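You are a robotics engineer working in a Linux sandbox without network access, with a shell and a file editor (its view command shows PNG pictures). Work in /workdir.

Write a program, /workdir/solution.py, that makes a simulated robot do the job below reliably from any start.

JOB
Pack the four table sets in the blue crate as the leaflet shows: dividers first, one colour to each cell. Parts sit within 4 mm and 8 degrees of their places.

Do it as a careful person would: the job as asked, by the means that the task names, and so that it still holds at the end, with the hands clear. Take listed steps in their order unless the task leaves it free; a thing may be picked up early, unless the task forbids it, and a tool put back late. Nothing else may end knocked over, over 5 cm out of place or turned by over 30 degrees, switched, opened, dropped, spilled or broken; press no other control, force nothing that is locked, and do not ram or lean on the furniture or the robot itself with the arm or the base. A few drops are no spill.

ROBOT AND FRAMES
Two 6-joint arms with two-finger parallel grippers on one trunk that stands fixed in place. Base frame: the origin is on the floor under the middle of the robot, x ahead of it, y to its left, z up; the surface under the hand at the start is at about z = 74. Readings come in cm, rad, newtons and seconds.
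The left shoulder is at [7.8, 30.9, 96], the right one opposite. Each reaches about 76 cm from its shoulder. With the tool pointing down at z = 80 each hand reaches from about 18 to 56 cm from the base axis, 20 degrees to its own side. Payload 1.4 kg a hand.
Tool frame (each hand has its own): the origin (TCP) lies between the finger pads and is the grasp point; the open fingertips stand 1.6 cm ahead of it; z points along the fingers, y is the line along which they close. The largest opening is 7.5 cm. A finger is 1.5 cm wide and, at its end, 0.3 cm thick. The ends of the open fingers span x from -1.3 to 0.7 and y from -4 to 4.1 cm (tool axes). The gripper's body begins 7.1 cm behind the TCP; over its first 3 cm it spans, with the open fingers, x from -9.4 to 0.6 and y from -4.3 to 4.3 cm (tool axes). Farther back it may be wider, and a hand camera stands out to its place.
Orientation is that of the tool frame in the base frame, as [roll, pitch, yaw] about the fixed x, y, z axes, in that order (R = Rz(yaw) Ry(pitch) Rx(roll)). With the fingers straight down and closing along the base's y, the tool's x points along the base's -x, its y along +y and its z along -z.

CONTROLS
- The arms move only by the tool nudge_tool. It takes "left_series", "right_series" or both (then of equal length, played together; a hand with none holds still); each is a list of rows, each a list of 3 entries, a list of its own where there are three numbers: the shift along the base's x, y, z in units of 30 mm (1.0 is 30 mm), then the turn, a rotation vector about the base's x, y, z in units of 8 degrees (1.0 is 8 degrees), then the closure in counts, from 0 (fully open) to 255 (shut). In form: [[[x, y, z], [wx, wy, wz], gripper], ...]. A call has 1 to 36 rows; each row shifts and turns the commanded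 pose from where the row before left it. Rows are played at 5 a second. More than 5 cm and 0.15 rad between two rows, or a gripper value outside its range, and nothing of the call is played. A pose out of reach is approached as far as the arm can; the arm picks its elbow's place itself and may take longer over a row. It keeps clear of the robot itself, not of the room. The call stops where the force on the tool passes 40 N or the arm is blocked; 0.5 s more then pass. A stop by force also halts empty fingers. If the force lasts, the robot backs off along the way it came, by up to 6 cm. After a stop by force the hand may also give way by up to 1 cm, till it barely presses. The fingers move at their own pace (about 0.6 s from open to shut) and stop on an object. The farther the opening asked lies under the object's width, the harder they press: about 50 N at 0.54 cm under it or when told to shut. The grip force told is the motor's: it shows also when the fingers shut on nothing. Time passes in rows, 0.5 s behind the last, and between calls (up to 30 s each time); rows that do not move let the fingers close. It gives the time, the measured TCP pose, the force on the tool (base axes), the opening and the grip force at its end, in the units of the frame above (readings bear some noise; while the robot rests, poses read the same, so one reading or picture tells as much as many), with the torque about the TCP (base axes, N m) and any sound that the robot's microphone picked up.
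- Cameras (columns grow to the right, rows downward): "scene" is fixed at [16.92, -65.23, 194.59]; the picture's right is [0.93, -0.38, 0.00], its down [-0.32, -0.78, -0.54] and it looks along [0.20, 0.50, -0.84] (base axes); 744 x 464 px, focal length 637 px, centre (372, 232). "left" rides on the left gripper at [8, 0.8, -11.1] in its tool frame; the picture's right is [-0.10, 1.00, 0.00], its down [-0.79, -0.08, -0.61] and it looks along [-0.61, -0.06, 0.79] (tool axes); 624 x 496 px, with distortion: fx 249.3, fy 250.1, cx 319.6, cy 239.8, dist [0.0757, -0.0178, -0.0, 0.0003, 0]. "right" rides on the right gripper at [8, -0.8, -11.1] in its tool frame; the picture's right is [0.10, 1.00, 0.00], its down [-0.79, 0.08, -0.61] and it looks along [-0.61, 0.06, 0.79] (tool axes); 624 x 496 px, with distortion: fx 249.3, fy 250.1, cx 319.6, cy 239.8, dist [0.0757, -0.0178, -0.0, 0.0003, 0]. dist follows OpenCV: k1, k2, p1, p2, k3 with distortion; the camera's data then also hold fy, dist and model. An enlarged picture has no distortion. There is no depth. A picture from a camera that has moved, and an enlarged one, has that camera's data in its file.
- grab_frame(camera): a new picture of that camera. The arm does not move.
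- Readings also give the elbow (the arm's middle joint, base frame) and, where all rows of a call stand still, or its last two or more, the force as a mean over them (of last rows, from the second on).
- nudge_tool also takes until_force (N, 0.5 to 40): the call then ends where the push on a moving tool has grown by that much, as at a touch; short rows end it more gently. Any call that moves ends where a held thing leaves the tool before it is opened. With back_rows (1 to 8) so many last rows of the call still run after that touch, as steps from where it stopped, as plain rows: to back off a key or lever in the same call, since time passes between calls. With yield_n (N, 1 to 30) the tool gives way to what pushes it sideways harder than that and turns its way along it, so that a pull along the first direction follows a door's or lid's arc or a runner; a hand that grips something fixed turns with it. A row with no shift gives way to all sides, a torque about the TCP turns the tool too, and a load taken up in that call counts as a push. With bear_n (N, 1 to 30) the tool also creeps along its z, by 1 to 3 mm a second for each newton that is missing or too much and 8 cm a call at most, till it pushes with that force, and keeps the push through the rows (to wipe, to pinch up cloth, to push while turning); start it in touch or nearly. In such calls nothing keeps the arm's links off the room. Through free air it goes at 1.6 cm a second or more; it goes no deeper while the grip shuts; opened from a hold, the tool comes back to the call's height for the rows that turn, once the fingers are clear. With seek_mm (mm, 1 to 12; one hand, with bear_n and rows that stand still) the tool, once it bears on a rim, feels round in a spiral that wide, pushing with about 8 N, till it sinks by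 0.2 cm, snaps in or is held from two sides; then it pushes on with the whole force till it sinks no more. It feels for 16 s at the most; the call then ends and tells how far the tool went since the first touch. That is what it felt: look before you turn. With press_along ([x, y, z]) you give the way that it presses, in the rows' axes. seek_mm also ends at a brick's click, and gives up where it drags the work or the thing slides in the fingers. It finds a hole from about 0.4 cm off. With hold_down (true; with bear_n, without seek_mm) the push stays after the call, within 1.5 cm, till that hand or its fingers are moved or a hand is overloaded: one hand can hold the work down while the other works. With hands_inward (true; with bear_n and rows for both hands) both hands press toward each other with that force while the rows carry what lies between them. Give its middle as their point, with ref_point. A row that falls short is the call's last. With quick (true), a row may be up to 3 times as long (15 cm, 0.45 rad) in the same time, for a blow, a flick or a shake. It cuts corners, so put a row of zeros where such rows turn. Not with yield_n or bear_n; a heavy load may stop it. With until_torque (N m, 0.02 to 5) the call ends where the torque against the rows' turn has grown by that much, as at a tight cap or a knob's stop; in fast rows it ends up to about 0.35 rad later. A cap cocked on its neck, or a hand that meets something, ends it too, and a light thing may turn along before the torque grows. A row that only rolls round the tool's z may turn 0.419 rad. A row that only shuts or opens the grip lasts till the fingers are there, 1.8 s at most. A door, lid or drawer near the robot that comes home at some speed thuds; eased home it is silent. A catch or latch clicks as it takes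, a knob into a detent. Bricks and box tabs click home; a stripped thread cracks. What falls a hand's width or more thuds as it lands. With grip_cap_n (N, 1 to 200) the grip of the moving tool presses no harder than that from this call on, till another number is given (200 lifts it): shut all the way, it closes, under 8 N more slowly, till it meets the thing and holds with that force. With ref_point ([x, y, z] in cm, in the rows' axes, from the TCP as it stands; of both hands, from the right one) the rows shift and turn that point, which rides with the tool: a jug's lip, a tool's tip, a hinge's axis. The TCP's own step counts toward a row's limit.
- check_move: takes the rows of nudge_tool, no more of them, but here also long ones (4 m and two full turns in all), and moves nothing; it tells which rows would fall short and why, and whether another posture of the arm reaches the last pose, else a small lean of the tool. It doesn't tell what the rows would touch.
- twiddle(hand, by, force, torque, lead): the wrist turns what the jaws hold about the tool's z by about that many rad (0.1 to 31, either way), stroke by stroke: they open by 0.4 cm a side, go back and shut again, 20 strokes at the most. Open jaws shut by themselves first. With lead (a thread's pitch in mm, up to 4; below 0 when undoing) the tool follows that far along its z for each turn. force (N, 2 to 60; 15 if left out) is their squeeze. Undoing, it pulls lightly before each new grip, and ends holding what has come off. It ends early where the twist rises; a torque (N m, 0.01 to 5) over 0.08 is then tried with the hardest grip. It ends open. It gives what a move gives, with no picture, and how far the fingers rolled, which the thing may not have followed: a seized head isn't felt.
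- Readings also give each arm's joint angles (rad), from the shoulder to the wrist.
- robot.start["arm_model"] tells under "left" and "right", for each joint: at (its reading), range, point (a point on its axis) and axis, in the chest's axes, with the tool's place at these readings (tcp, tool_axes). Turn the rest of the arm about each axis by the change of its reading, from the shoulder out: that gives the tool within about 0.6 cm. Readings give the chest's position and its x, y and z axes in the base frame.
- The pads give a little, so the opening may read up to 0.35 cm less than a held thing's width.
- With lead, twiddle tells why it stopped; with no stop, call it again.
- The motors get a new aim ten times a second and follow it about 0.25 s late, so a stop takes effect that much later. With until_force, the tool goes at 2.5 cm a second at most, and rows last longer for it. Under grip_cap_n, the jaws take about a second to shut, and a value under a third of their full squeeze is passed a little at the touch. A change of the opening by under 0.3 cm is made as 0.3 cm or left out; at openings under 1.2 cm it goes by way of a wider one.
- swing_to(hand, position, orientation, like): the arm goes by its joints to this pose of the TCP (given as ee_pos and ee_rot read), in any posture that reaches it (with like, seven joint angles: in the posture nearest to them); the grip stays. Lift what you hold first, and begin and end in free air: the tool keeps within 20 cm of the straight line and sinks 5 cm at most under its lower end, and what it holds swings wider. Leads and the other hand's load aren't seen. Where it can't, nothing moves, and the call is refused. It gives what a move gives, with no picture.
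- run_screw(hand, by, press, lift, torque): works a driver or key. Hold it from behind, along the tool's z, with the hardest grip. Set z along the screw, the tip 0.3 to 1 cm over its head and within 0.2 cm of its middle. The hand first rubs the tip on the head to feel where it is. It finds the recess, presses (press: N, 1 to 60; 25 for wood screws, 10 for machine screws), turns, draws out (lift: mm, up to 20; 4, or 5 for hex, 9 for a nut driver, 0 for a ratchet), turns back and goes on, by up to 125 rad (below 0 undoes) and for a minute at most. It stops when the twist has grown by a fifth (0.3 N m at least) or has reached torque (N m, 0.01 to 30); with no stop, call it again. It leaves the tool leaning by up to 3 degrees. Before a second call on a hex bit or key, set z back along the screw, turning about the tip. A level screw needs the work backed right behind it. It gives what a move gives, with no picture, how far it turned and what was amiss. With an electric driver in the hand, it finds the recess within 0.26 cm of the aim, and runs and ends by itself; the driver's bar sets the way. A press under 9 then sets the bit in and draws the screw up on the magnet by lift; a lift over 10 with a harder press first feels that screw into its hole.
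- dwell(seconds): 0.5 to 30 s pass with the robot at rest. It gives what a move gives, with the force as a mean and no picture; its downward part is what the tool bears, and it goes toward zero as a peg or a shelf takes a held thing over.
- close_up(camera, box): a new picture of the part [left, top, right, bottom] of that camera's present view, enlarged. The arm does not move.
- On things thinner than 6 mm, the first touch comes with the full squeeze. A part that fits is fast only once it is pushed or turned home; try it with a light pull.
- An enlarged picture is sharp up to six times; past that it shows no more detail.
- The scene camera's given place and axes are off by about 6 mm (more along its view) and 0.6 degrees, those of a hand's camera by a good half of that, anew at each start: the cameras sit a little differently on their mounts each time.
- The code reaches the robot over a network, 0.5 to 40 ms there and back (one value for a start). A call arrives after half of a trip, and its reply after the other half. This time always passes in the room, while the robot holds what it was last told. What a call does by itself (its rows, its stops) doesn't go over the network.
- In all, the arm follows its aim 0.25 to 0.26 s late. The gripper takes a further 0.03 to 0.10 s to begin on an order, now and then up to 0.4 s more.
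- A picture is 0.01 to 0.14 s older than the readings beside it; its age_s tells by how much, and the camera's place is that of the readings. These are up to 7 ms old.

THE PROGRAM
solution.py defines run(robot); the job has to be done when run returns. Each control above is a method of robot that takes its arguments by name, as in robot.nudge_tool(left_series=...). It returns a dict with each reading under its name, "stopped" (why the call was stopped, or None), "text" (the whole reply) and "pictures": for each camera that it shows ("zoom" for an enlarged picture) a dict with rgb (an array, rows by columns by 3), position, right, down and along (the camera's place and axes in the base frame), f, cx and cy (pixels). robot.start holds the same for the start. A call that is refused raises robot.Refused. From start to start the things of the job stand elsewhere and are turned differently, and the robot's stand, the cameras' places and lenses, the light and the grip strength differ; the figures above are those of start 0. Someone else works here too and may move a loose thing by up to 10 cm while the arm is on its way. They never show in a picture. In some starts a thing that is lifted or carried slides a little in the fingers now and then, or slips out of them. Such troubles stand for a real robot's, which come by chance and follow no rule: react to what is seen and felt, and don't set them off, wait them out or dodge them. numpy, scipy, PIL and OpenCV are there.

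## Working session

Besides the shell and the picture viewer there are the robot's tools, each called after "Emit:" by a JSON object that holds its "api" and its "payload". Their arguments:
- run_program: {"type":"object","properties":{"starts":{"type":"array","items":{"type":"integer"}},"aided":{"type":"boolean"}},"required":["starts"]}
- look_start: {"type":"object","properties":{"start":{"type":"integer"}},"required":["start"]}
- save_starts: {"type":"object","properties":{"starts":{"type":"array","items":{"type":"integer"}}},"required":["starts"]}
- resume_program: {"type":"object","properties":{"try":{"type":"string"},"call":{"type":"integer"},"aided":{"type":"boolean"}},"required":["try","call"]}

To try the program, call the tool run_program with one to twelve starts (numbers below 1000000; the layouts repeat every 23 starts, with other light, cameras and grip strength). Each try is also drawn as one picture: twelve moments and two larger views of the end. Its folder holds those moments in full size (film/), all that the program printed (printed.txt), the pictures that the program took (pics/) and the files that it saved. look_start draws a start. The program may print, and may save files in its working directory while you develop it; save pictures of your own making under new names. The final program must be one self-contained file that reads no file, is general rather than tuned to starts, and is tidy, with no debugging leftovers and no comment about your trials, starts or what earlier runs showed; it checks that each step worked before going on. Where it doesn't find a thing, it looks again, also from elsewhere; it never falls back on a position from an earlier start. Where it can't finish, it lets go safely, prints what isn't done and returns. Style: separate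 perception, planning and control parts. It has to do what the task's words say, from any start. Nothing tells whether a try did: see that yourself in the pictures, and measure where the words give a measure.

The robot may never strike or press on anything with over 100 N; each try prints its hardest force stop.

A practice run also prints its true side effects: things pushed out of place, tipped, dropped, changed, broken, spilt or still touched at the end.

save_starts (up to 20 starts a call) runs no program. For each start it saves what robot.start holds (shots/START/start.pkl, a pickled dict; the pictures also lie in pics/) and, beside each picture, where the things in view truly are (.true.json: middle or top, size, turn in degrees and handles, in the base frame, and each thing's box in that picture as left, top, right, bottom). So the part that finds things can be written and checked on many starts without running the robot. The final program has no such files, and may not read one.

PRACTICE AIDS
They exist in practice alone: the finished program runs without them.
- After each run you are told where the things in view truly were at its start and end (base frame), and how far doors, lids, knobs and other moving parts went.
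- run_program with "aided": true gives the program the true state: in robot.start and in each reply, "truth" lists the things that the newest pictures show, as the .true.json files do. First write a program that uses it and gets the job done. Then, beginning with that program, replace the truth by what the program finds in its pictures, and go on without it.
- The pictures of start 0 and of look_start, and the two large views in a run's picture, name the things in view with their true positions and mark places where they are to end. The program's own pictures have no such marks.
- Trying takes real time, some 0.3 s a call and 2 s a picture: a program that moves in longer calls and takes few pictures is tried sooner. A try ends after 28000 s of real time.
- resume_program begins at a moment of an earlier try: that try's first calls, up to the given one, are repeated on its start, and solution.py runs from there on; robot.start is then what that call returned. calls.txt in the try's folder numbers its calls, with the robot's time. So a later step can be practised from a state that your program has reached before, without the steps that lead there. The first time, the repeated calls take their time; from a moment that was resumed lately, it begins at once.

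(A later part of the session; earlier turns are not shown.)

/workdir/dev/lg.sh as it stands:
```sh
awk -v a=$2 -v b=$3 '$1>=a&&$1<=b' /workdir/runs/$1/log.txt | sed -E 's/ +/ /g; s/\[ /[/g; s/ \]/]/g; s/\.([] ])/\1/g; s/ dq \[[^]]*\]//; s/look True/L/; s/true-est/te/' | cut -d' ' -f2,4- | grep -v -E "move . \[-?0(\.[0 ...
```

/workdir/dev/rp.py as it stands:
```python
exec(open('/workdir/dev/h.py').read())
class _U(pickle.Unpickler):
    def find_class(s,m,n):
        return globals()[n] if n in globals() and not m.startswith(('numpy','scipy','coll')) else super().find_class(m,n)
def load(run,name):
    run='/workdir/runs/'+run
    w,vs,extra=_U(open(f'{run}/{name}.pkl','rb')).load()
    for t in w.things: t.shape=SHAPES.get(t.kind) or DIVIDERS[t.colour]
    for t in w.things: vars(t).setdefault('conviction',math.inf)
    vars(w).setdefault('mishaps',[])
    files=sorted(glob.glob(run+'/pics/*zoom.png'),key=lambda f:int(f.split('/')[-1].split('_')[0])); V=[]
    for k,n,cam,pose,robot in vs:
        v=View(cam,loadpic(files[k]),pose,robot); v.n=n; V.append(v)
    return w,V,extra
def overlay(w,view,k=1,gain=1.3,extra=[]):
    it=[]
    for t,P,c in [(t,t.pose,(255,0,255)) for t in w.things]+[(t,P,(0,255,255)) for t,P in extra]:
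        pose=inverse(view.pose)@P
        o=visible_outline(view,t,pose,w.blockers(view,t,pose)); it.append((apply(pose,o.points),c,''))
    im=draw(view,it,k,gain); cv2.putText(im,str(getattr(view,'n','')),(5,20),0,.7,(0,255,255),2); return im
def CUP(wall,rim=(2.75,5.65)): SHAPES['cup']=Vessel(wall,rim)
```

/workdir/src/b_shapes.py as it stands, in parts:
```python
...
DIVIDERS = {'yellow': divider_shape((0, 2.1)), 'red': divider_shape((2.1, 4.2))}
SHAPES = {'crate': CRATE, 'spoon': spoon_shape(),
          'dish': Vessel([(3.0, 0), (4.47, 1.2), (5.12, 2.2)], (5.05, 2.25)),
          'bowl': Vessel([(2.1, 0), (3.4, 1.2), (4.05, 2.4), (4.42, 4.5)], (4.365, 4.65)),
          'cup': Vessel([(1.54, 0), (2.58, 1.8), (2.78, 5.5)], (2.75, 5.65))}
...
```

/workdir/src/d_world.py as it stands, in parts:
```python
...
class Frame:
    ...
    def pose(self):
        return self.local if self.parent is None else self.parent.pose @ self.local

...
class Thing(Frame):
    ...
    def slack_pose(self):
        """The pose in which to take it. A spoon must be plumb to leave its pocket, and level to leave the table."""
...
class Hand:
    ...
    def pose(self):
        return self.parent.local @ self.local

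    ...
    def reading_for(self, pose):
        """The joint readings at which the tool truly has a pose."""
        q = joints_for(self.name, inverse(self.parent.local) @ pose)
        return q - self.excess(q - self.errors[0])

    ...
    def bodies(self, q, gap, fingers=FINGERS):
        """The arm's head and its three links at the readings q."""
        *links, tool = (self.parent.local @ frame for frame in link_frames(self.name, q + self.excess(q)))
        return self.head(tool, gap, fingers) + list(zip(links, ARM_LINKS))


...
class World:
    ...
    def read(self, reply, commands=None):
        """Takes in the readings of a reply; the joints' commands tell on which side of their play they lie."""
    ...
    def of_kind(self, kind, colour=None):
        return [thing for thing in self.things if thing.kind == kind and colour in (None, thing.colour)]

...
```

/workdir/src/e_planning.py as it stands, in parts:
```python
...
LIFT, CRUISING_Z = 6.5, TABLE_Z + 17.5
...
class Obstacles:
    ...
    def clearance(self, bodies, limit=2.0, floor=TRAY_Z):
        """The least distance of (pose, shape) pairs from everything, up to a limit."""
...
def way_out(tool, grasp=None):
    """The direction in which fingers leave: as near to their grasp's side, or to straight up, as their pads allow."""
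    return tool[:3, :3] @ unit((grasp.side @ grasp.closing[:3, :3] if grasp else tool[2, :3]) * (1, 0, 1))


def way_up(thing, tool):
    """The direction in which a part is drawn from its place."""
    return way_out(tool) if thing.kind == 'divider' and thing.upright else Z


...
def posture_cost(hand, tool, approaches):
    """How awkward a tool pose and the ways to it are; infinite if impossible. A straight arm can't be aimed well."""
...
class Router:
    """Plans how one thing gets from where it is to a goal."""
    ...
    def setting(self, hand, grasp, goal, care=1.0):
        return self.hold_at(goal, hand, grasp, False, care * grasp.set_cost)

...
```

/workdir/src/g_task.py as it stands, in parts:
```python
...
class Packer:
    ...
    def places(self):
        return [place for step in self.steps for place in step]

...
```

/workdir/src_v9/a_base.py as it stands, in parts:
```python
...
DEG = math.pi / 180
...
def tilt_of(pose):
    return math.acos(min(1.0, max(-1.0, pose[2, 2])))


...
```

```bash
cd /workdir && cat src/f_control.py; cat src/b_shapes.py
```

```text
# ======================================================================================================
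# CONTROL
# ======================================================================================================

class Setback(Exception):
    """A move or a step did not work out. It may be tried again."""


class Drive:
    """Commands for one arm. Friction makes each joint rest short of its command, so the command leads the goal."""
    LEAST_TURN = 0.0012

    def __init__(self, hand):
        self.hand, self.command, self.closure = hand, hand.reading, 0
        self.heading = np.zeros(6)
        self.friction = np.ones((2, 6))

    def usual_lead(self, q):
        torques = abs(gravity_torques(self.hand.name, q))
        return np.array([4.5, 2.0, 6.0, 8.5, 9.0, 9.0]) / 1000 + torques * np.array([0, 2.0, 2.0, 7.0, 10.0, 0]) / 1000

    def commands_along(self, path):
        """The commands under which the readings follow a path. A joint that is to stay is eased off."""
        commands, reached, lead = [], self.hand.reading, self.command - self.hand.reading
        limit = self.usual_lead(reached) * np.where(abs(path - reached).max(axis=0) > self.LEAST_TURN, 2.5, 0.5)
        lead = np.clip(lead, -limit, limit)
        for q in path:
            moving = abs(q - reached) > self.LEAST_TURN
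            self.heading = np.where(moving, np.sign(q - reached), self.heading)
            needed = self.usual_lead(q) * np.where(self.heading > 0, *self.friction)
            sticking = self.heading * lead - abs(q - self.hand.reading) / 4
            lead, reached = np.where(moving, [self.heading * np.maximum(needed, sticking), q], [lead, reached])
            commands.append(np.clip(reached + lead, JOINT_LOW, JOINT_HIGH))
        return commands

    def learn(self, before):
        """Learns the friction from how far the joints that have just moved rest behind their command."""
        q = self.hand.reading
        share = np.clip(self.heading * (self.command - q) / self.usual_lead(q), 0.3, 2.5)
        for row, sign in zip(self.friction, (1, -1)):
            row += 0.25 * (share - row) * ((self.heading == sign) & (sign * (q - before) > 0.004))

    def rows(self, commands, stride):
        """Rows for nudge_tool that pass through the commands, moving by about stride in each."""
        poses = [tool_at(self.hand.name, q) for q in [self.command] + commands]
        steps = [np.linalg.norm(twist_between(*pair).reshape(2, 3), axis=1) for pair in zip(poses, poses[1:])]
        lengths = np.cumsum([0] + [max(distance, 32 * angle) + 1e-6 for distance, angle in steps])
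        count = math.ceil(lengths[-1] / stride) + min(3, int(1.5 * lengths[-1] / stride))
        paces = np.minimum(np.minimum(np.arange(1, count + 1) / 2, np.arange(count, 0, -1) ** 1.5 / 6), 1)
        rows, last = [], poses[0]
        for length in np.cumsum(paces) / paces.sum() * lengths[-1]:
            q = [np.interp(length, lengths, joint) for joint in np.transpose([self.command] + commands)]
            pose = tool_at(self.hand.name, q)
            rows.append([((pose[:3, 3] - last[:3, 3]) / 3).tolist(),
                         (rotation_vector(pose @ inverse(last)) / (8 * DEG)).tolist(), self.closure])
            last = pose
        self.command = commands[-1]
        return rows

    def pause(self, count):
        return [[[0, 0, 0], [0, 0, 0], self.closure]] * count


class Rig:
    """The robot's controls, in terms of true poses."""

    def __init__(self, robot, world):
        self.robot, self.world = robot, world
        self.drives = {hand: Drive(hand) for hand in world.hands.values()}
        self.lenses = {camera: (np.array(picture['rgb'].shape[1::-1]), picture['f'], (picture['cx'], picture['cy']))
                       for camera, picture in robot.start['pictures'].items()}

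    def call(self, control, **arguments):
        try:
            reply = getattr(self.robot, control)(**arguments)
        except self.robot.Refused as refusal:
            raise Setback(f'{control} was refused: {refusal}') from refusal
        self.world.read(reply, {hand: drive.command for hand, drive in self.drives.items()})
        return reply

    def picture(self, camera, target=None, radius=0.0):
        """A new view without distortion: the whole field, or enlarged round a target."""
        size, focal, centre = self.lenses[camera]
        middle, half = size / 2, size / 2
        if target is not None:
            point = apply(inverse(self.world.cameras[camera].pose), target)
            half = half * np.clip(radius * focal / point[2] / half[1], 1 / 6, 1)
            middle = np.clip(point[:2] / point[2] * focal + centre, half, size - half)
        reply = self.robot.close_up(camera=camera, box=np.concatenate([middle - half, middle + half]).round(2).tolist())
        return self.world.view(camera, reply['pictures']['zoom'])

    def get_in_step(self, hand):
        """Makes the arm's command known anew, by sending the arm to where it is. Rows only add to that command."""
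        command = np.clip(hand.reading, JOINT_LOW, JOINT_HIGH)
        pose = tool_at(hand.name, command)
        with contextlib.suppress(Setback):
            self.call('swing_to', hand=hand.name, position=pose[:3, 3].tolist(),
                      orientation=Rotation.from_matrix(pose[:3, :3]).as_euler('xyz').tolist())
            self.drives[hand].command = command

    def play(self, hand, rows):
        for first in range(0, len(rows), 36):
            reply = self.call('nudge_tool', **{f'{hand.name}_series': rows[first:first + 36]})
            if reply['stopped']:
                for drive in self.drives.values():
                    drive.command = drive.hand.reading
                raise Setback(reply['stopped'])
            if 'out of reach' in reply['text']:
                raise Setback(f'the {hand.name} arm has fallen short')

    def follow(self, hand, path, stride):
        """Moves along joint readings and waits till the arm rests."""
        drive = self.drives[hand]
        self.play(hand, drive.rows(drive.commands_along(path), stride) + drive.pause(3))

    def fly(self, hand, path):
        """Moves briskly through free air, where the joints' lag tells their friction."""
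        before = hand.reading
        self.follow(hand, path, 3.6)
        self.expect(hand, path[-1], 2.2)
        self.drives[hand].learn(before)

    def line(self, hand, *goals, stride=1.5):
        """Moves the tool straight from pose to pose."""
        path = []
        for start, end in zip((hand.pose,) + goals, goals):
            twist = twist_between(start, end)
            count = math.ceil(max(np.linalg.norm(twist[:3]), 20 * np.linalg.norm(twist[3:])) / 0.4 + 1e-9)
            path += [hand.reading_for(start @ from_twist(twist * k / count)) for k in range(1, count + 1)]
        self.follow(hand, path, stride)

    @staticmethod
    def expect(hand, q, tolerance):
        """Makes sure that nothing has kept the tool from where some joint readings put it."""
        if np.linalg.norm((tool_at(hand.name, q) - tool_at(hand.name, hand.reading))[:3, 3]) > tolerance:
            raise Setback(f'the {hand.name} hand has met something')

    def withdraw(self, hand, grasp):
        """Draws open fingers off a part."""
        self.line(hand, moved(hand.pose, (grasp.standoff + 0.7) * way_out(hand.pose, grasp)))

    def aim(self, hand, points, frame, targets, tolerances):
        """Trims the wrist till the shoulder alone can lower points that ride with the tool onto their targets.

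        The wrist makes the finest steps. Targets and their tolerances are given along the axes of a frame."""
        weights, reluctance = 1 / np.ravel(tolerances), np.diag([1e4, 0, 1e4, 10, 10, 30])
        for patience in np.linspace(1, 2, 8):
            rates = np.vstack([frame[:3, :3].T @ hand.rates(point) for point in points]) * weights[:, None]
            misses = (targets - apply(inverse(frame) @ hand.pose, points)).ravel() * weights
            trim = np.linalg.solve(rates.T @ rates + reluctance ** 2, rates.T @ misses) * (0, 0, 0, 1, 1, 1)
            if abs(rates @ trim).reshape(-1, 3)[:, :2].max() < patience:
                break
            self.follow(hand, [trimmed := hand.reading + trim], 3.0)
            self.expect(hand, trimmed, 1.0)

    def hoist(self, hand, point, rise):
        """Raises a point that rides with the tool, by the shoulder alone."""
        self.follow(hand, [hand.reading + rise / hand.rates(point)[2, 1] * np.eye(6)[1]], 0.6)

    def lower(self, hand, point, height, tolerance):
        """Takes a point that rides with the tool down to a height, in two pushes at most."""
        for _ in range(2):
            above = apply(hand.pose, point)[2] - height
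            if above > tolerance:
                self.hoist(hand, point, -above)

    def set_gap(self, hand, gap):
        """Sets the opening that the fingers take in the next move."""
        self.drives[hand].closure = round(255 * (1 - gap / FULL_GAP))

    def grip(self, hand, gap):
        """Eases the arm off whatever it presses on, and then moves the fingers."""
        drive = self.drives[hand]
        easing = drive.rows(drive.commands_along([hand.reading]), 3.0)
        self.set_gap(hand, gap)
        self.play(hand, easing + drive.pause(2))


# ------------------------------------------------------------------------------------------------------
# Shapes. The origin of a thing is the middle of its foot, with z up.
# ------------------------------------------------------------------------------------------------------

BEAD_RADIUS = 0.15

# How an edge looks: the border of a colour, a step into shade, the rim of a glazed face, or a bead.
BORDER, SHADE, GLAZE, BEAD = range(4)
# Points on visible edges, each with the outward normal of the plane through the edge and the eye, and with its look.
Outline = namedtuple('Outline', 'points normals looks')


def joined(outlines):
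    return Outline(*(np.concatenate(column) for column in zip(*outlines)))


def part_of(outline, kept):
    return Outline(*(column[kept] for column in outline))


def box(x, y, z):
    return np.array(list(itertools.product(x, y, z)), float)


def circle(count):
    angles = np.arange(count) * 2 * math.pi / count
    return np.stack([np.cos(angles), np.sin(angles), np.zeros(count)], axis=1)


def turned(profile):
    return np.concatenate([radius * circle(28) + z * Z for radius, z in profile])


def behind(points, triangles, slack):
    """Which points lie more than slack behind a triangle, as seen from the origin."""
    first, second, third = triangles.transpose(1, 0, 2)
    duals = np.stack([np.cross(second, third), np.cross(third, first), np.cross(first, second)])
    volumes = (duals[0] * first).sum(axis=1)
    weights = (duals / np.where(abs(volumes) < 1e-9, np.inf, volumes)[:, None]) @ points.T
    distances = np.linalg.norm(points, axis=1)
    return ((weights > 0).all(axis=0) & (weights.sum(axis=0) * (distances - slack) > distances)).any(axis=0)


class Solid:
    """A convex body."""

    def __init__(self, points):
        hull = ConvexHull(points)
        self.corners = points[hull.vertices]
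        self.low, self.high = points.min(axis=0), points.max(axis=0)
        self.planes = np.unique(hull.equations.round(5), axis=0)
        self.triangles = points[hull.simplices]
        normals = hull.equations[:, :3]
        self.creases = [(points[np.delete(hull.simplices[face], k)], normals[[face, other]])
                        for (face, k), other in np.ndenumerate(hull.neighbors)
                        if face < other and normals[face] @ normals[other] < 0.9999]

    def crease_points(self, spacing):
        """Points along the edges, with the edge's direction and the normals of its two faces."""
        for (start, end), faces in self.creases:
            count = math.ceil(np.linalg.norm(end - start) / spacing)
            for i in range(count):
                yield start + (end - start) * (i + 0.5) / count, unit(end - start), faces

    def distance(self, points, limit):
        """The distance to the nearest point, up to a limit; negative if a point is inside."""
        near = points[((points > self.low - limit) & (points < self.high + limit)).all(axis=1)]
        return (near @ self.planes[:, :3].T + self.planes[:, 3]).max(axis=1).min(initial=limit)


class Shape:
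    """A union of convex bodies. Faces that are seen more obliquely than by the angle gloss only mirror the room.

    The cloud of points covers the edges, or the faces of a bulky shape. A ridged one shows its upright edges."""

    def __init__(self, pieces, look=BORDER, bulky=False, gloss=0.0, ridged=False):
        self.solids, self.look, self.gloss = [Solid(piece) for piece in pieces], look, gloss
        self.corners = np.concatenate([solid.corners for solid in self.solids])
        self.triangles = np.concatenate([solid.triangles for solid in self.solids])
        creases = [entry for solid in self.solids for entry in solid.crease_points(0.45)]
        self.edge_points, self.edge_directions, self.edge_faces = (np.array(column) for column in zip(*creases))
        square = abs(self.edge_faces.prod(axis=1)).sum(axis=1) < 0.01
        self.ridges = ridged & square & (abs(self.edge_directions[:, 2]) > 0.999)
        points = np.concatenate([self.corners, self.surface_points(400) if bulky else self.edge_points])
        self.cloud = points[np.unique((points / 0.3).round(), axis=0, return_index=True)[1]]
        self.middle = (self.corners.min(axis=0) + self.corners.max(axis=0)) / 2
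        self.radius = np.linalg.norm(self.corners - self.middle, axis=1).max()

    def outline(self, eye):
        rays = self.edge_points - eye
        facing = np.einsum('nfi,ni->nf', self.edge_faces, unit(rays))
        rim = (facing.min(axis=1) < -self.gloss) & (facing.max(axis=1) > -self.gloss)
        rim |= self.ridges & (facing.max(axis=1) < -0.3)
        rim &= abs((unit(rays) * self.edge_directions).sum(axis=1)) < 0.97
        normals = unit(np.cross(self.edge_directions[rim], rays[rim]))
        normals *= np.sign((normals * self.edge_faces[rim].sum(axis=1)).sum(axis=1))[:, None]
        free = ~behind(rays[rim] + 0.05 * normals, self.triangles - eye, -1e3) | (facing[rim].max(axis=1) < 0)
        return Outline(self.edge_points[rim][free], normals[free], np.full(free.sum(), self.look))

    def surface_points(self, count):
        """Points spread evenly over the surface."""
        random = np.random.default_rng(0)
        sides = self.triangles[:, 1:] - self.triangles[:, :1]
        areas = np.cumsum(np.linalg.norm(np.cross(sides[:, 0], sides[:, 1]), axis=1))
        chosen = self.triangles[np.searchsorted(areas, (np.arange(count) + 0.5) / count * areas[-1])]
        return np.einsum('nk,nki->ni', random.dirichlet([2, 2, 2], count), chosen)


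class Vessel(Shape):
    """A dish, bowl or cup: a turned wall, given as (radius, height) pairs, under a beaded rim."""

    def __init__(self, wall, rim):
        self.wall = np.array(wall, float)
        self.rim_radius, self.rim_z = rim
        profile = wall[:-1] + [(self.rim_radius + BEAD_RADIUS, self.rim_z + BEAD_RADIUS / 2)]
        super().__init__([turned(profile)])
        self.silhouette = Shape([turned(wall), turned(rim + BEAD_RADIUS * circle(8)[:, :2])], GLAZE).outline

    def rim_points(self, count):
        return self.rim_radius * circle(count) + self.rim_z * Z

    def outline(self, eye):
        """The bead's middle line. From below, the wall hides its far side."""
        points, side = self.rim_points(72), np.sign(eye[2] - self.rim_z)
        normals = side * unit(np.cross(points - eye, np.cross(Z, points)))
        free = np.full(72, True) if side > 0 else ~behind(points - eye, self.triangles - eye, 1.0)
        return Outline(points[free], normals[free], np.full(free.sum(), BEAD))


class Walls(Shape):
    """Thin upright walls. Their cloud also covers their upper faces, so that no grasp is planned astride one."""

    def __init__(self, pieces, gloss=0.0):
        super().__init__(pieces, gloss=gloss)
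        top = self.cloud[self.cloud[:, 2] > self.corners[:, 2].max() - 0.01]
        self.cloud = np.concatenate([self.cloud, top - 0.9 * Z, top - 1.8 * Z])


class Crate(Walls):
    """The crate, with a slot in the middle of each wall and a pocket in each corner."""
    HALF, HEIGHT, FLOOR, CELL, POCKET, POCKET_TOP = 13.1, 4.6, 0.4, 6.475, 11.05, 3.4

    def __init__(self):
        wall = box((self.HALF - 0.3, self.HALF), (-self.HALF, self.HALF), (0, self.HEIGHT))
        slot = box((12.0, 12.8), (-0.5, 0.5), (0, self.HEIGHT))
        pocket = apply(shift(self.POCKET, self.POCKET) @ turn('z', 45 * DEG),
                       box((-0.6, 0.6), (-0.95, 0.95), (0, self.POCKET_TOP)))
        floor = box((-self.HALF, self.HALF), (-self.HALF, self.HALF), (0, self.FLOOR))
        super().__init__([floor] + [apply(turn('z', quarter * 90 * DEG), piece)
                                    for quarter in range(4) for piece in (wall, slot, pocket)])

    def outline(self, eye):
        """The outer side of the walls' rounded tops."""
        rounding, sides = 0.12, []
        for outward in circle(4):
            along = np.cross(Z, outward)
            points = ((self.HALF - rounding) * outward + (self.HEIGHT - rounding) * Z
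                      + np.linspace(-12.5, 12.5, 44)[:, None] * along)
            normals = unit(np.cross(points - eye, along))
            if eye @ outward > self.HALF + 0.06 * eye[2]:
                sides.append(Outline(points + rounding * (0.87 * outward + 0.5 * Z), normals, np.full(44, SHADE)))
            else:
                sides.append(Outline(points + rounding * normals, normals, np.full(44, BORDER)))
        return joined(sides)


def divider_shape(bridge):
    """A strip along x; bridge is the range of heights that its notch leaves standing."""
    sides = (-0.15, 0.15)
    return Walls([box((-12.7, -0.21), sides, (0, 4.2)), box((0.21, 12.7), sides, (0, 4.2)),
                  box((-0.21, 0.21), sides, bridge)], gloss=0.12)


def spoon_shape():
    """A spoon that stands on its handle, with its hollow toward -x."""
    ring = np.roll(circle(20), 1, axis=1)
    head = np.concatenate([ring * (0, width, length) + (depth, 0, 10.2)
                           for depth, width, length in ((-0.2, 1.9, 2.4), (0.0, 1.9, 2.4), (0.9, 1.1, 1.3))])
    neck = np.concatenate([box((-0.2, 0.2), (-0.55, 0.55), (7.0,)), box((-0.2, 0.2), (-0.78, 0.78), (8.0,))])
    return Shape([box((-0.2, 0.2), (-0.55, 0.55), (0, 7.0)), neck, head], GLAZE, ridged=True)


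CRATE = Crate()
DIVIDERS = {'yellow': divider_shape((0, 2.1)), 'red': divider_shape((2.1, 4.2))}
SHAPES = {'crate': CRATE, 'spoon': spoon_shape(),
          'dish': Vessel([(3.0, 0), (4.47, 1.2), (5.12, 2.2)], (5.05, 2.25)),
          'bowl': Vessel([(2.1, 0), (3.4, 1.2), (4.05, 2.4), (4.42, 4.5)], (4.365, 4.65)),
          'cup': Vessel([(1.54, 0), (2.58, 1.8), (2.78, 5.5)], (2.75, 5.65))}


def loop(corners, count):
    """Evenly spaced points round a polygon."""
    corners = np.vstack([corners, corners[:1]])
    lengths = np.cumsum(np.linalg.norm(np.diff(corners, axis=0, prepend=corners[:1]), axis=1))
    return np.transpose([np.interp(np.arange(count) / count * lengths[-1], lengths, axis) for axis in corners.T])


# The line round each part that shows as an edge from nearly every side.
SPOON_SIDE = np.array([(0, 0.55, 0), (0, 0.55, 7.0), (0, 0.8, 8.0), (0, 1.65, 9.0), (0, 1.9, 10.2), (0, 1.65, 11.4),
                       (0, 0.65, 12.5)])
BRIMS = {'spoon': loop(np.vstack([SPOON_SIDE, SPOON_SIDE[::-1] * (1, -1, 1)]), 36),
         'divider': loop(box((-12.7, 12.7), (0,), (0, 4.2))[[0, 1, 3, 2]], 44),
         **{kind: SHAPES[kind].rim_points(28) for kind in ('dish', 'bowl', 'cup')}}

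# A finger's sections from its tip back: z, the x of its slanted side, and the y of its inner and outer face.
FINGER_SECTIONS = ((1.51, -0.58, 0.03, 0.26), (0.0, -1.91, 0.03, 0.54), (-1.2, -2.97, 0.1, 0.77),
                   (-2.65, -4.3, 0.19, 1.38), (-4.35, -6.8, 0.27, 2.09), (-5.1, -9.4, 0.3, 2.4),
                   (-6.1, -9.4, 0.3, 2.45))
FINGER_FRONT, FULL_GAP = 0.49, 7.5


def finger_shape(sign, sections, margin=0.0):
    """The finger on one side of the tool's y, with the jaws shut."""
    slices = [box((back - margin, FINGER_FRONT + margin), (sign * (inner - margin), sign * (outer + margin)),
                  (z + margin,)) for z, back, inner, outer in sections]
    return Shape([np.concatenate(pair) for pair in zip(slices, slices[1:])])


FINGERS = {sign: finger_shape(sign, FINGER_SECTIONS) for sign in (-1, 1)}
FINGER_COVERS = {sign: finger_shape(sign, FINGER_SECTIONS, 0.15) for sign in (-1, 1)}
PALM = Shape([box((-9.6, 0.8), (-4.5, 4.5), (-8.8, -6.1)), box((-7.4, -1.4), (-3, 3), (-19.5, -8.8))], bulky=True)
HAND_CAMERA = {hand: Shape([box((7.2, 10.6), (0.9 * side - 1.4, 0.9 * side + 1.4), (-13.9, -10.5)),
                            box((-1.4, 7.2), (-0.5 * side, 1.3 * side), (-14.5, -11.7))])
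               for hand, side in SIDE.items()}
ARM_LINKS = [Shape([np.concatenate(parts)], bulky=True) for parts in (
    [box((-4.5, 4.5), (-5, 5), (-4, UPPER_ARM + 4.5))],
    [box((-4, 5), (-4.5, 4.5), (-4, 9.5)), box((28,), (-3.5, 3.5), (2.5, 9.5))],
    [box((-3,), (-3.5, 3.5), (-3, 5)), box((4, 11), (-3.5, 3.5), (-3.5, 10))])]
SHELF = (-8.0, 18.0), (-44.5, 44.5), (81.0, 88.0)
TRUNK = Shape([box(*SHELF), np.concatenate([3.3 * circle(8) + (-4, 0, z) for z in (88, 145)]),
               box((-8, 3), (-10, 10), (143, 153))])
```

```bash
cd /workdir && ls runs/030_start223 | head -40; cat dev/h.py | head -40; cat dev/t44.py; sh dev/lg.sh 030_start223 0 60 200 | grep -v "^move\|^[0-9]* move" | head -30
```

```text
calls.txt
ck044.pkl
ck047.pkl
ck057.pkl
ck067.pkl
ck077.pkl
ck087.pkl
ck097.pkl
ck107.pkl
d044.pkl
d054.pkl
d064.pkl
d074.pkl
d084.pkl
d094.pkl
d104.pkl
d114.pkl
events.pkl
film
film.png
log.txt
ov010.jpg
ov012.jpg
ov014.jpg
ov015.jpg
ov018.jpg
ov020.jpg
ov022.jpg
ov024.jpg
ov025.jpg
ov028.jpg
ov031.jpg
ov033.jpg
ov034.jpg
ov037.jpg
ov039.jpg
ov041.jpg
ov043.jpg
ov044.jpg
ov049.jpg
import sys,glob,json,pickle,time,os
os.environ['OMP_NUM_THREADS']='1';os.environ['OPENBLAS_NUM_THREADS']='1'
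for _f in sorted(glob.glob('/workdir/'+os.environ.get('SRC','src')+'/[a-y]_*.py')): exec(compile(open(_f).read(),_f,'exec'))
np.set_printoptions(precision=2,suppress=True,linewidth=170)
def undist(p):
    p=dict(p)
    if p.get('dist') is not None:
        K=np.array([[p['f'],0,p['cx']],[0,p['fy'],p['cy']],[0,0,1]]);K2=K.copy();K2[1,1]=p['f']
        p['rgb']=cv2.undistort(np.ascontiguousarray(p['rgb']),K,np.array(p['dist']),None,K2)
    return p
def loadpic(f):
    j=json.load(open(f[:-3]+'json')); j['rgb']=cv2.imread(f)[:,:,::-1]; return undist(j)
def draw(view,items,k=2,gain=1.3):
    im=cv2.resize(np.clip(view.rgb[:,:,::-1]*gain,0,255).astype(np.uint8),None,fx=k,fy=k,interpolation=cv2.INTER_CUBIC)
    for pts,col,txt in items:
        u=(view.project(pts)+.5)*k-.5
        for p in u: cv2.circle(im,(int(p[0]*16),int(p[1]*16)),14,col,-1,cv2.LINE_AA,4)
        if txt and len(u): cv2.putText(im,txt,tuple(u.mean(0).astype(int)),0,.45,(0,255,255),1)
    return im
def overlay(w,view,k=2,txt={},gain=1.3):
    it=[]
    for t in w.things:
        pose=inverse(w.cameras[view.camera].pose)@t.pose
        o=visible_outline(view,t,pose,w.blockers(view.camera,t,pose)); it.append((apply(pose,o.points),(255,0,255),txt.get(t,'')))
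    return draw(view,it,k,gain)
def sheet(ims,nc,out='/workdir/dev/a.png'):
    H=max(i.shape[0] for i in ims);W=max(i.shape[1] for i in ims)
    ims=[np.pad(i,((0,H-i.shape[0]),(0,W-i.shape[1]),(0,0))) for i in ims]
    while len(ims)%nc: ims.append(ims[0]*0)
    cv2.imwrite(out,np.vstack([np.hstack(ims[i:i+nc]) for i in range(0,len(ims),nc)]))
def truth_pose(t):
    kind=t['name'].split()[-1]; col=t['name'].split()[0]
    T=shift(t['centre'][0],t['centre'][1],t['foot_top_z'][0])@turn('z',(t['yaw']+(0 if kind=='divider' else 90))*DEG)
    if kind=='spoon': T=T@shift(-.35)
    return kind,col,T
# plans for re-picking dishes in their cells, and for unstacking
src=open('/workdir/dev/t6.py').read(); exec(src[:src.index("if __name__")])
for s in map(int,sys.argv[1:]):
    w=truth_world(s); p=packer(w); out=''
    for step in p.steps:
        for g in step:
            t=p.unpacked(g.kind,g.colour)[0]; p.handler.vacated.append((t.kind,Frame(t.pose))); w.put(t,g.pose,spread_of(.1,.01),w.crate)
        if g.kind=='dish':
            for g in step:
                c=Router(w,p.occupant(g)).best_route(g,p.rests_for('dish'))
                out+=' XXX' if not c.take else ' %s%.1f+%.1f%s%s'%(c.take.hand.name[0],c.take.cost,c.put.cost,gs(c.take),'' if c.stop is g else '>')
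    out+=' | cups'
    for g in p.steps[4]:
        c=Router(w,p.occupant(g)).to_any(p.free_spots()); out+=' %.1f'%c.cost
    print(s,out,flush=True)
10 look None l:123/131
12 look None l:123/127
14 look None l:121/125
15 look None s:139/141
18 look None l:87/97
20 look None l:66/66
22 look None l:47/47
24 look None l:16/18
25 look None s:65/67
28 look None r:133/142
31 look None r:157/163
33 look None r:146/176
34 look None s:151/153
37 look None r:73/74
39 look None r:0/0
41 look None r:0/0
43 look None r:0/0
44 look None s:65/65
44 FOUND 19 gdis0 [52.2 50.8 74.4] gdis1 [39.6 50.7 74.4] wbow2 [50.4 -7.5 74.4] ydiv3 [60.5 -5.2 74.4] wdis4 [52 64.3 74.4] wcup5 [62.4 45.3 74.4] gbow6 [38.2 -7.4 74.4] rdiv7 [63.8 -5.2 74.4] gcup8 
44 SETBACK no yellow divider is within reach
49 look None r:0/0
51 look None r:57/58
53 look None r:38/38
54 look None s:66/66
54 FOUND 19 rdiv18 [63.7 -5.3 74.4] ydiv19 [60.4 -4.9 78.6] MISSING {}
54 SETBACK no yellow divider is within reach
59 look None r:96/104
```

```bash
cd /workdir && cat src/z_dev.py; cat dev/x5.py; cat dev/x4.py
```

```text
# ---- development hooks ----
import pickle as _pk, time as _tm, traceback as _tb
np.set_printoptions(precision=2, suppress=True, linewidth=200)
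_F = None; _EV = []; _S = dict(n=0, t=0, truth={}, ids={}, agree={})
def _log(*a): print('%4d %6.1f' % (_S['n'], _S['t']), *a, file=_F, flush=True)
def _id(t): return _S['ids'].setdefault(t, len(_S['ids']))
def _nm(t): return '%s%s%d' % (t.colour[0], t.kind[:3], _id(t))
def _tw(a, b): return twist_between(a, b) * [10, 10, 10, 57.3, 57.3, 57.3]
class _Proxy:
    def __init__(s, r): s._r = r; s.start = r.start; s.Refused = r.Refused
    def __getattr__(s, name):
        def f(**k):
            r = getattr(s._r, name)(**k); _S['n'] += 1; _S['t'] = r.get('time', _S['t'])
            if not r.get('pictures'): _S['truth'] = {}
            elif r.get('truth'):
                T = r['truth']; T = T.get('things') if isinstance(T, dict) else T
                _S['truth'].update({(x['name'], tuple(x['centre'])): x for x in T if 'centre' in x})
            W = ('sound', 'heard', 'thud', 'click', 'out of reach', 'stop')
            if r.get('stopped') or any(w in r['text'] for w in W[:-1]): _log('TEXT', r['stopped'], [l for l in r['text'].split('\n') if any(w in l for w in W)])
            return r
        return f
def _wrap(cls, name):
    def deco(f):
        orig = getattr(cls, name); setattr(cls, name, lambda *a, **k: f(orig, *a, **k))
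    return deco
@_wrap(World, 'read')
def _(o, w, reply, commands=None): o(w, reply, commands); _S['reply'] = reply
@_wrap(World, 'view')
def _(o, w, camera, picture):
    v = o(w, camera, picture); v.n = _S['n']; _S['k'] = v.k = _S.get('k', -1) + 1; return v
def _dump(name, w, views, extra=None):
    _pk.dump((w, [(v.k, v.n, v.camera, v.pose, v.robot) for v in views], extra), open(name, 'wb'))
@_wrap(World, 'observe')
def _(o, w, views, t, *a):
    if t is w.crate: _dump('w%03d.pkl' % _S['n'], w, views, (_S.get('focus'), list(_S['truth'].values())))
    return o(w, views, t, *a)
@_wrap(World, 'discover')
def _(o, w, views, *a): _dump('d%03d.pkl' % _S['n'], w, views, a); return o(w, views, *a)
def _truth_rel(w, t):
    T = list(_S['truth'].values())
    for x in T:
        if x['name'] == 'blue crate': _S['crate'] = shift(*x['centre'][:2], 74) @ turn('z', (x['yaw'] + 90) * DEG)
    if 'crate' not in _S: return ''
    est = apply(inverse(w.crate.pose) @ t.pose, t.shape.middle)
    c = [(apply(inverse(_S['crate']), x['centre']), x) for x in T if x['name'].startswith(t.colour) and x['name'].endswith(t.kind)]
    c = [e for e in c if np.linalg.norm(e[0] - est) < 6]
    return 'true-est %s tilt %s/%.0f' % (((c[0][0] - est) * 10).round(1), c[0][1]['tilt'], tilt_of(t.pose) / DEG) if c else ''
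@_wrap(Scout, 'look')
def _(o, p, cams, f=None, *a, **k):
    w = p.world; before = f and f.local; c0 = w.crate.pose
    views, res = o(p, cams, f, *a, **k); s = ''
    for v in views:
        s += ' ' + v.camera[0] + ':' + ','.join('%d/%d' % w.agreement([v], t) for t in (w.crate, f) if t)
        im = cv2.resize(np.clip(v.rgb[:, :, ::-1] * 1.3, 0, 255).astype(np.uint8), None, fx=1.5, fy=1.5, interpolation=cv2.INTER_CUBIC)
        for t in w.things:
            pose = inverse(v.pose) @ t.pose
            if not v.contains(apply(pose, t.shape.cloud[::10])).any(): continue
            u = (v.project(apply(pose, visible_outline(v, t, pose, w.blockers(v, t, pose)).points)) + .5) * 1.5 - .5
            for q in u: cv2.circle(im, (int(q[0] * 16), int(q[1] * 16)), 10, (255, 0, 255), -1, cv2.LINE_AA, 4)
        cv2.putText(im, str(v.n), (5, 20), 0, .7, (0, 255, 255), 2); cv2.imwrite('ov%03d.jpg' % v.n, im)
    ends = ''
    if f and f.kind == 'divider' and (f.holder or f.in_crate): ends = (apply(inverse(w.crate.pose) @ f.pose, [12.7 * X, -12.7 * X]) - (0, 0, 4.6)).ravel().round(2)
    _log('look', res, s, *(('| d', _tw(before, f.local).round(1), _truth_rel(w, f), ends) if f else ()))
    return views, res
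@_wrap(Rig, 'follow')
def _(o, rig, h, path, *a, **k):
    q0 = h.reading.copy(); o(rig, h, path, *a, **k); _EV.append(('follow', _S['n'], h.name, q0, path[-1], rig.drives[h].command, h.reading.copy(), rig.drives[h].heading.copy()))
    a, b, c = (tool_at(h.name, q) for q in (q0, path[-1], h.reading))
    _log('  move', h.name[0], (b - a)[:3, 3], 'miss', ((c - b)[:3, 3] * 10).round(1), 'dq', ((h.reading - path[-1]) * 1000).round().astype(int), 'F', np.round(_S['reply'][h.name + '_force']).astype(int), h.gap)
@_wrap(Rig, 'grip')
def _(o, rig, h, gap): o(rig, h, gap); _log('  grip', round(gap, 2), '->', h.gap, h.grip_force)
@_wrap(Handler, 'pick')
def _(o, p, t, hold):
    _S['focus'] = t; _log('PICK', _nm(t), hold.hand.name, 'cost %.1f' % hold.cost, t.pose[:3, 3], 'off %.1f tilt %.0f lean %.0f elbow %.2f' % (hold.grasp.holding[0, 3], 180 - tilt_of(hold.grasp.holding) / DEG, math.asin(hold.tool[2, 1]) / DEG, hold.hand.reading_for(hold.tool)[2])); return o(p, t, hold)
@_wrap(Handler, 'put_down')
def _(o, p, t, goal, hold):
    _log('PUT', _nm(t), goal.local[:3, 3], 'cost %.1f elbow %.2f' % (hold.cost, hold.hand.reading_for(hold.tool)[2])); r = o(p, t, goal, hold)
    _log('PLACED', _nm(t), ((t.pose - goal.pose)[:3, 3] * 10).round(1), 'tilt %.1f misfit %.2f' % (tilt_of(t.local) / DEG, misfit(t, goal.pose)), 'stag', (10 * stagger(p.world, t, goal))[:2].round(1), _truth_rel(p.world, t)); return r
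@_wrap(Scout, 'discover')
def _(o, p, r, wanted, *a):
    old = list(p.world.things); o(p, r, wanted, *a); _log('FOUND', len(p.world.things), *['%s %s' % (_nm(t), t.pose[:3, 3].round(1)) + (' ' + _truth_rel(p.world, t) if len(old) > 12 else '') for t in p.world.things if t not in old], 'MISSING', dict(p.world.missing(wanted)))
@_wrap(World, 'reconsider')
def _(o, w, v, t):
    c, l = t.conviction, t.local; o(w, v, t)
    if c != t.conviction: _log('  FLIP?', v.camera, '%.1f -> %.1f' % (c, t.conviction), 'FLIPPED' * (l is not t.local))
@_wrap(Setback, '__init__')
def _(o, e, *a):
    o(e, *a); _log('SETBACK', *a); _S['sb'] = _S.get('sb', 0) + 1
    if _S['sb'] > _MAXSB: raise RuntimeError('too many setbacks')
_MAXSB = 12
@_wrap(Packer, 'stand_back')
def _(o, p):
    o(p); _log('FINAL', *['%s%s:%.2f/%d' % (q.colour[0], q.kind[:3], min([misfit(t, q.pose) for t in p.world.of_kind(q.kind, q.colour)] + [99]), q.attempts) for q in p.places])
@_wrap(Scout, 'look_over')
def _(o, p):
    b = {t: t.local for t in p.world.things}; o(p); _log('FINAL look_over moved', *['%s:%.1f' % (_nm(t), 10 * np.linalg.norm(apply(t.local, t.shape.middle) - apply(l, t.shape.middle))) for t, l in b.items() if t.kind in ('cup', 'spoon')])
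@_wrap(Packer, 'fill_one')
def _(o, p, *a, **k):
    if sum(q.attempts for q in p.places) > 4 + _MAXSB + sum(q.attempts > 0 for q in p.places): raise RuntimeError('too many redos')
    r, p.rig.robot = p.rig.robot, None; _pk.dump((p, _S['ids']), open('ck%03d.pkl' % _S['n'], 'wb')); p.rig.robot = r
    return o(p, *a, **k)
class _U(_pk.Unpickler):
    def find_class(s, m, n): return globals()[n] if n in globals() and not m.startswith(('numpy', 'scipy', 'coll')) else super().find_class(m, n)
@_wrap(Packer, '__init__')
def _(o, p, robot):
    if robot.start['time'] == 0: return o(p, robot)
    name = open('/workdir/dev/resume.txt').read().split(); q, _S['ids'] = _U(open('/workdir/runs/%s/ck%03d.pkl' % (name[0], int(name[1])), 'rb')).load()
    vars(p).update(vars(q)); p.rig.robot = robot; _S['n'] = int(name[1]); _S['resumed'] = True
@_wrap(Packer, 'get_bearings')
def _(o, p): _S.get('resumed') or o(p)
_run = run
def run(robot):
    global _F; _F = open('log.txt', 'w'); t0 = _tm.time()
    import sys, types
    if __name__ not in sys.modules or vars(sys.modules[__name__]) is not globals():
        m = sys.modules[__name__] = types.ModuleType(__name__); vars(m).update(globals())
    try: _run(_Proxy(robot))
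    except Exception: _log(_tb.format_exc()); print(_tb.format_exc()[-400:])
    finally: _pk.dump((None, _EV), open('events.pkl', 'wb')); print('real %.0f s cpu %.0f' % (_tm.time() - t0, _tm.process_time()))
_MAXSB = 12
_BAD = {}
@_wrap(Packer, 'sits_well')
def _(o, p, t, place):
    if t.kind == 'dish' and place is p.latest and place.attempts < 2 and p.places.index(place) != 3: return False
    if _BAD.get(place) == place.attempts: return False
    return o(p, t, place)
@_wrap(Packer, 'fill_one')
def _(o, p, *a):
    o(p, *a)
    if not _BAD and not p.open_places():
        for q in (p.places[3], p.places[6 + int(RANDOM.choice([0, 2, 3]))]): _BAD[q] = q.attempts
        _log('TEXT UNSTACKING')
_MAXSB = 12
_CNT = Counter()
_DROPS = {('dish', 2), ('bowl', 2), ('cup', 2), ('spoon', 3)}
@_wrap(Handler, 'draw_out')
def _(o, p, t, hold, held):
    o(p, t, hold, held); _CNT[t.kind] += 1
    if (t.kind, _CNT[t.kind]) in _DROPS:
        h = hold.hand; _log('TEXT DROPPING', _nm(t))
        p.rig.grip(h, min(FULL_GAP, h.gap + (1.0 if t.kind != 'dish' else 1.6))); p.rig.call('dwell', seconds=0.6); p.rig.grip(h, 0)
        raise Setback('the held thing left the tool')
```

```bash
cd /workdir && cat > dev/t46.py <<'E'
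exec(open('/workdir/dev/rp.py').read())
def ck(run,n):
    p,ids=_U(open(f'/workdir/runs/{run}/ck{n:03d}.pkl','rb')).load()
    for t in p.world.things: t.shape=SHAPES.get(t.kind) or DIVIDERS[t.colour]
    return p
if __name__=='__main__':
    p=ck(sys.argv[1],int(sys.argv[2])); w=p.world
    print('crate',w.crate.pose[:3,3])
    for t in w.things: print(t,t.pose[:3,3],round(tilt_of(t.pose)/DEG,1),end='; ')
    for col in ('yellow','red'):
        t=w.of_kind('divider',col)[0]; print('\n',col,t.pose.round(2),t.upright)
        R=Router(w,t); h=w.hands['right']; n=0;res=[]
        for g in R.grasps:
            for spin in R.spins:
                tool=t.slack_pose@spin@g.closing
                way=(LIFT*way_up(t,tool),g.standoff*way_out(tool,g))
                c=posture_cost(h,tool,way)
                if c<math.inf:
                    b=h.bodies(h.reading_for(tool),g.entry_gap)
                    res.append((c+g.take_cost,c,g.holding[0,3],180-tilt_of(g.holding)/DEG,math.asin(tool[2,1])/DEG,R.surroundings.clearance(b[:2],1.0),R.surroundings.clearance(b[2:]),R.setting(h,g,p.places[0]).cost))
        res.sort()
        print(len(res)); print(np.array(res[:12]))
E
python3 dev/t46.py 030_start223 44
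```

```text
crate [54.52 26.93 73.98]
blue crate [54.52 26.93 73.98] 0.1; green dish [52.17 50.8  74.4 ] 0.0; green dish [39.65 50.67 74.4 ] 0.0; white bowl [50.45 -7.47 74.4 ] 0.0; yellow divider [60.46 -5.22 74.4 ] 0.0; white dish [52.04 64.34 74.4 ] 0.0; white cup [62.42 45.31 74.4 ] 0.0; green bowl [38.25 -7.37 74.4 ] 0.0; red divider [63.84 -5.24 74.4 ] 0.0; green cup [62.59 53.2  74.4 ] 0.0; green bowl [50.6   4.37 74.4 ] 0.0; green cup [62.55 61.05 74.4 ] 0.0; white dish [39.54 64.07 74.4 ] 0.0; white spoon [ 47.39 -17.9   74.4 ] 0.0; white cup [62.45 68.97 74.4 ] 0.0; white bowl [38.59  4.79 74.4 ] 0.0; white spoon [ 36.37 -17.83  74.4 ] 0.0; green spoon [ 53.01 -18.2   74.4 ] 0.0; green spoon [ 41.88 -17.88  74.4 ] 0.0; 
 yellow [[ 0.01 -1.   -0.   60.46]
 [ 1.    0.01  0.   -5.22]
 [-0.   -0.    1.   74.4 ]
 [ 0.    0.    0.    1.  ]] True
134
[[  2.05   0.05   8.51  90.    89.99  -3.3   -2.4     inf]
 [  2.05   0.05  -8.51  90.    89.99  -3.3   -2.4     inf]
 [  2.18   0.18  -7.9   90.   -89.99  -3.3   -2.56    inf]
 [  2.18   0.18   7.9   90.   -89.99  -3.3   -2.56    inf]
 [  2.62   0.62  -4.51  90.    89.99  -3.3   -2.4     inf]
 [  2.62   0.62   4.51  90.    89.99  -3.3   -2.4     inf]
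 [  2.99   0.99  -3.9   90.   -89.99  -3.3   -2.4     inf]
 [  2.99   0.99   3.9   90.   -89.99  -3.3   -2.4     inf]
 [  3.42   1.42  -8.1   90.    89.99  -3.3   -2.4     inf]
 [  3.42   1.42   8.1   90.    89.99  -3.3   -2.4     inf]
 [  4.13   0.59  -7.41  45.   -10.01   1.     0.54    inf]
 [  4.25   0.85  -4.91  45.   -10.01   1.     1.13    inf]]

 red [[ 0.   -1.   -0.   63.84]
 [ 1.    0.    0.   -5.24]
 [-0.   -0.    1.   74.4 ]
 [ 0.    0.    0.    1.  ]] True
71
[[  3.13   1.13  -8.1   90.    89.95  -3.3   -2.46    inf]
 [  3.13   1.13   8.1   90.    89.95  -3.3   -2.46    inf]
 [  3.4    1.4   -4.51  90.    89.95  -3.3   -2.43    inf]
 [  3.4    1.4    4.51  90.    89.95  -3.3   -2.43    inf]
 [  3.46   1.46  -4.1   90.    89.95  -3.3   -2.41    inf]
 [  3.46   1.46   4.1   90.    89.95  -3.3   -2.41    inf]
 [  3.95   1.95  -7.49  90.   -89.95  -3.31  -2.56    inf]
 [  3.95   1.95   7.49  90.   -89.95  -3.31  -2.56    inf]
 [  5.65   3.65  -3.9   90.   -89.95  -3.31  -2.59    inf]
 [  5.65   3.65   3.9   90.   -89.95  -3.31  -2.59    inf]
 [ 10.9    1.68 -10.37  35.   -17.55   0.58   2.      inf]
 [ 11.02   1.76  -7.68  45.   -17.55   0.36   1.82    inf]]
```

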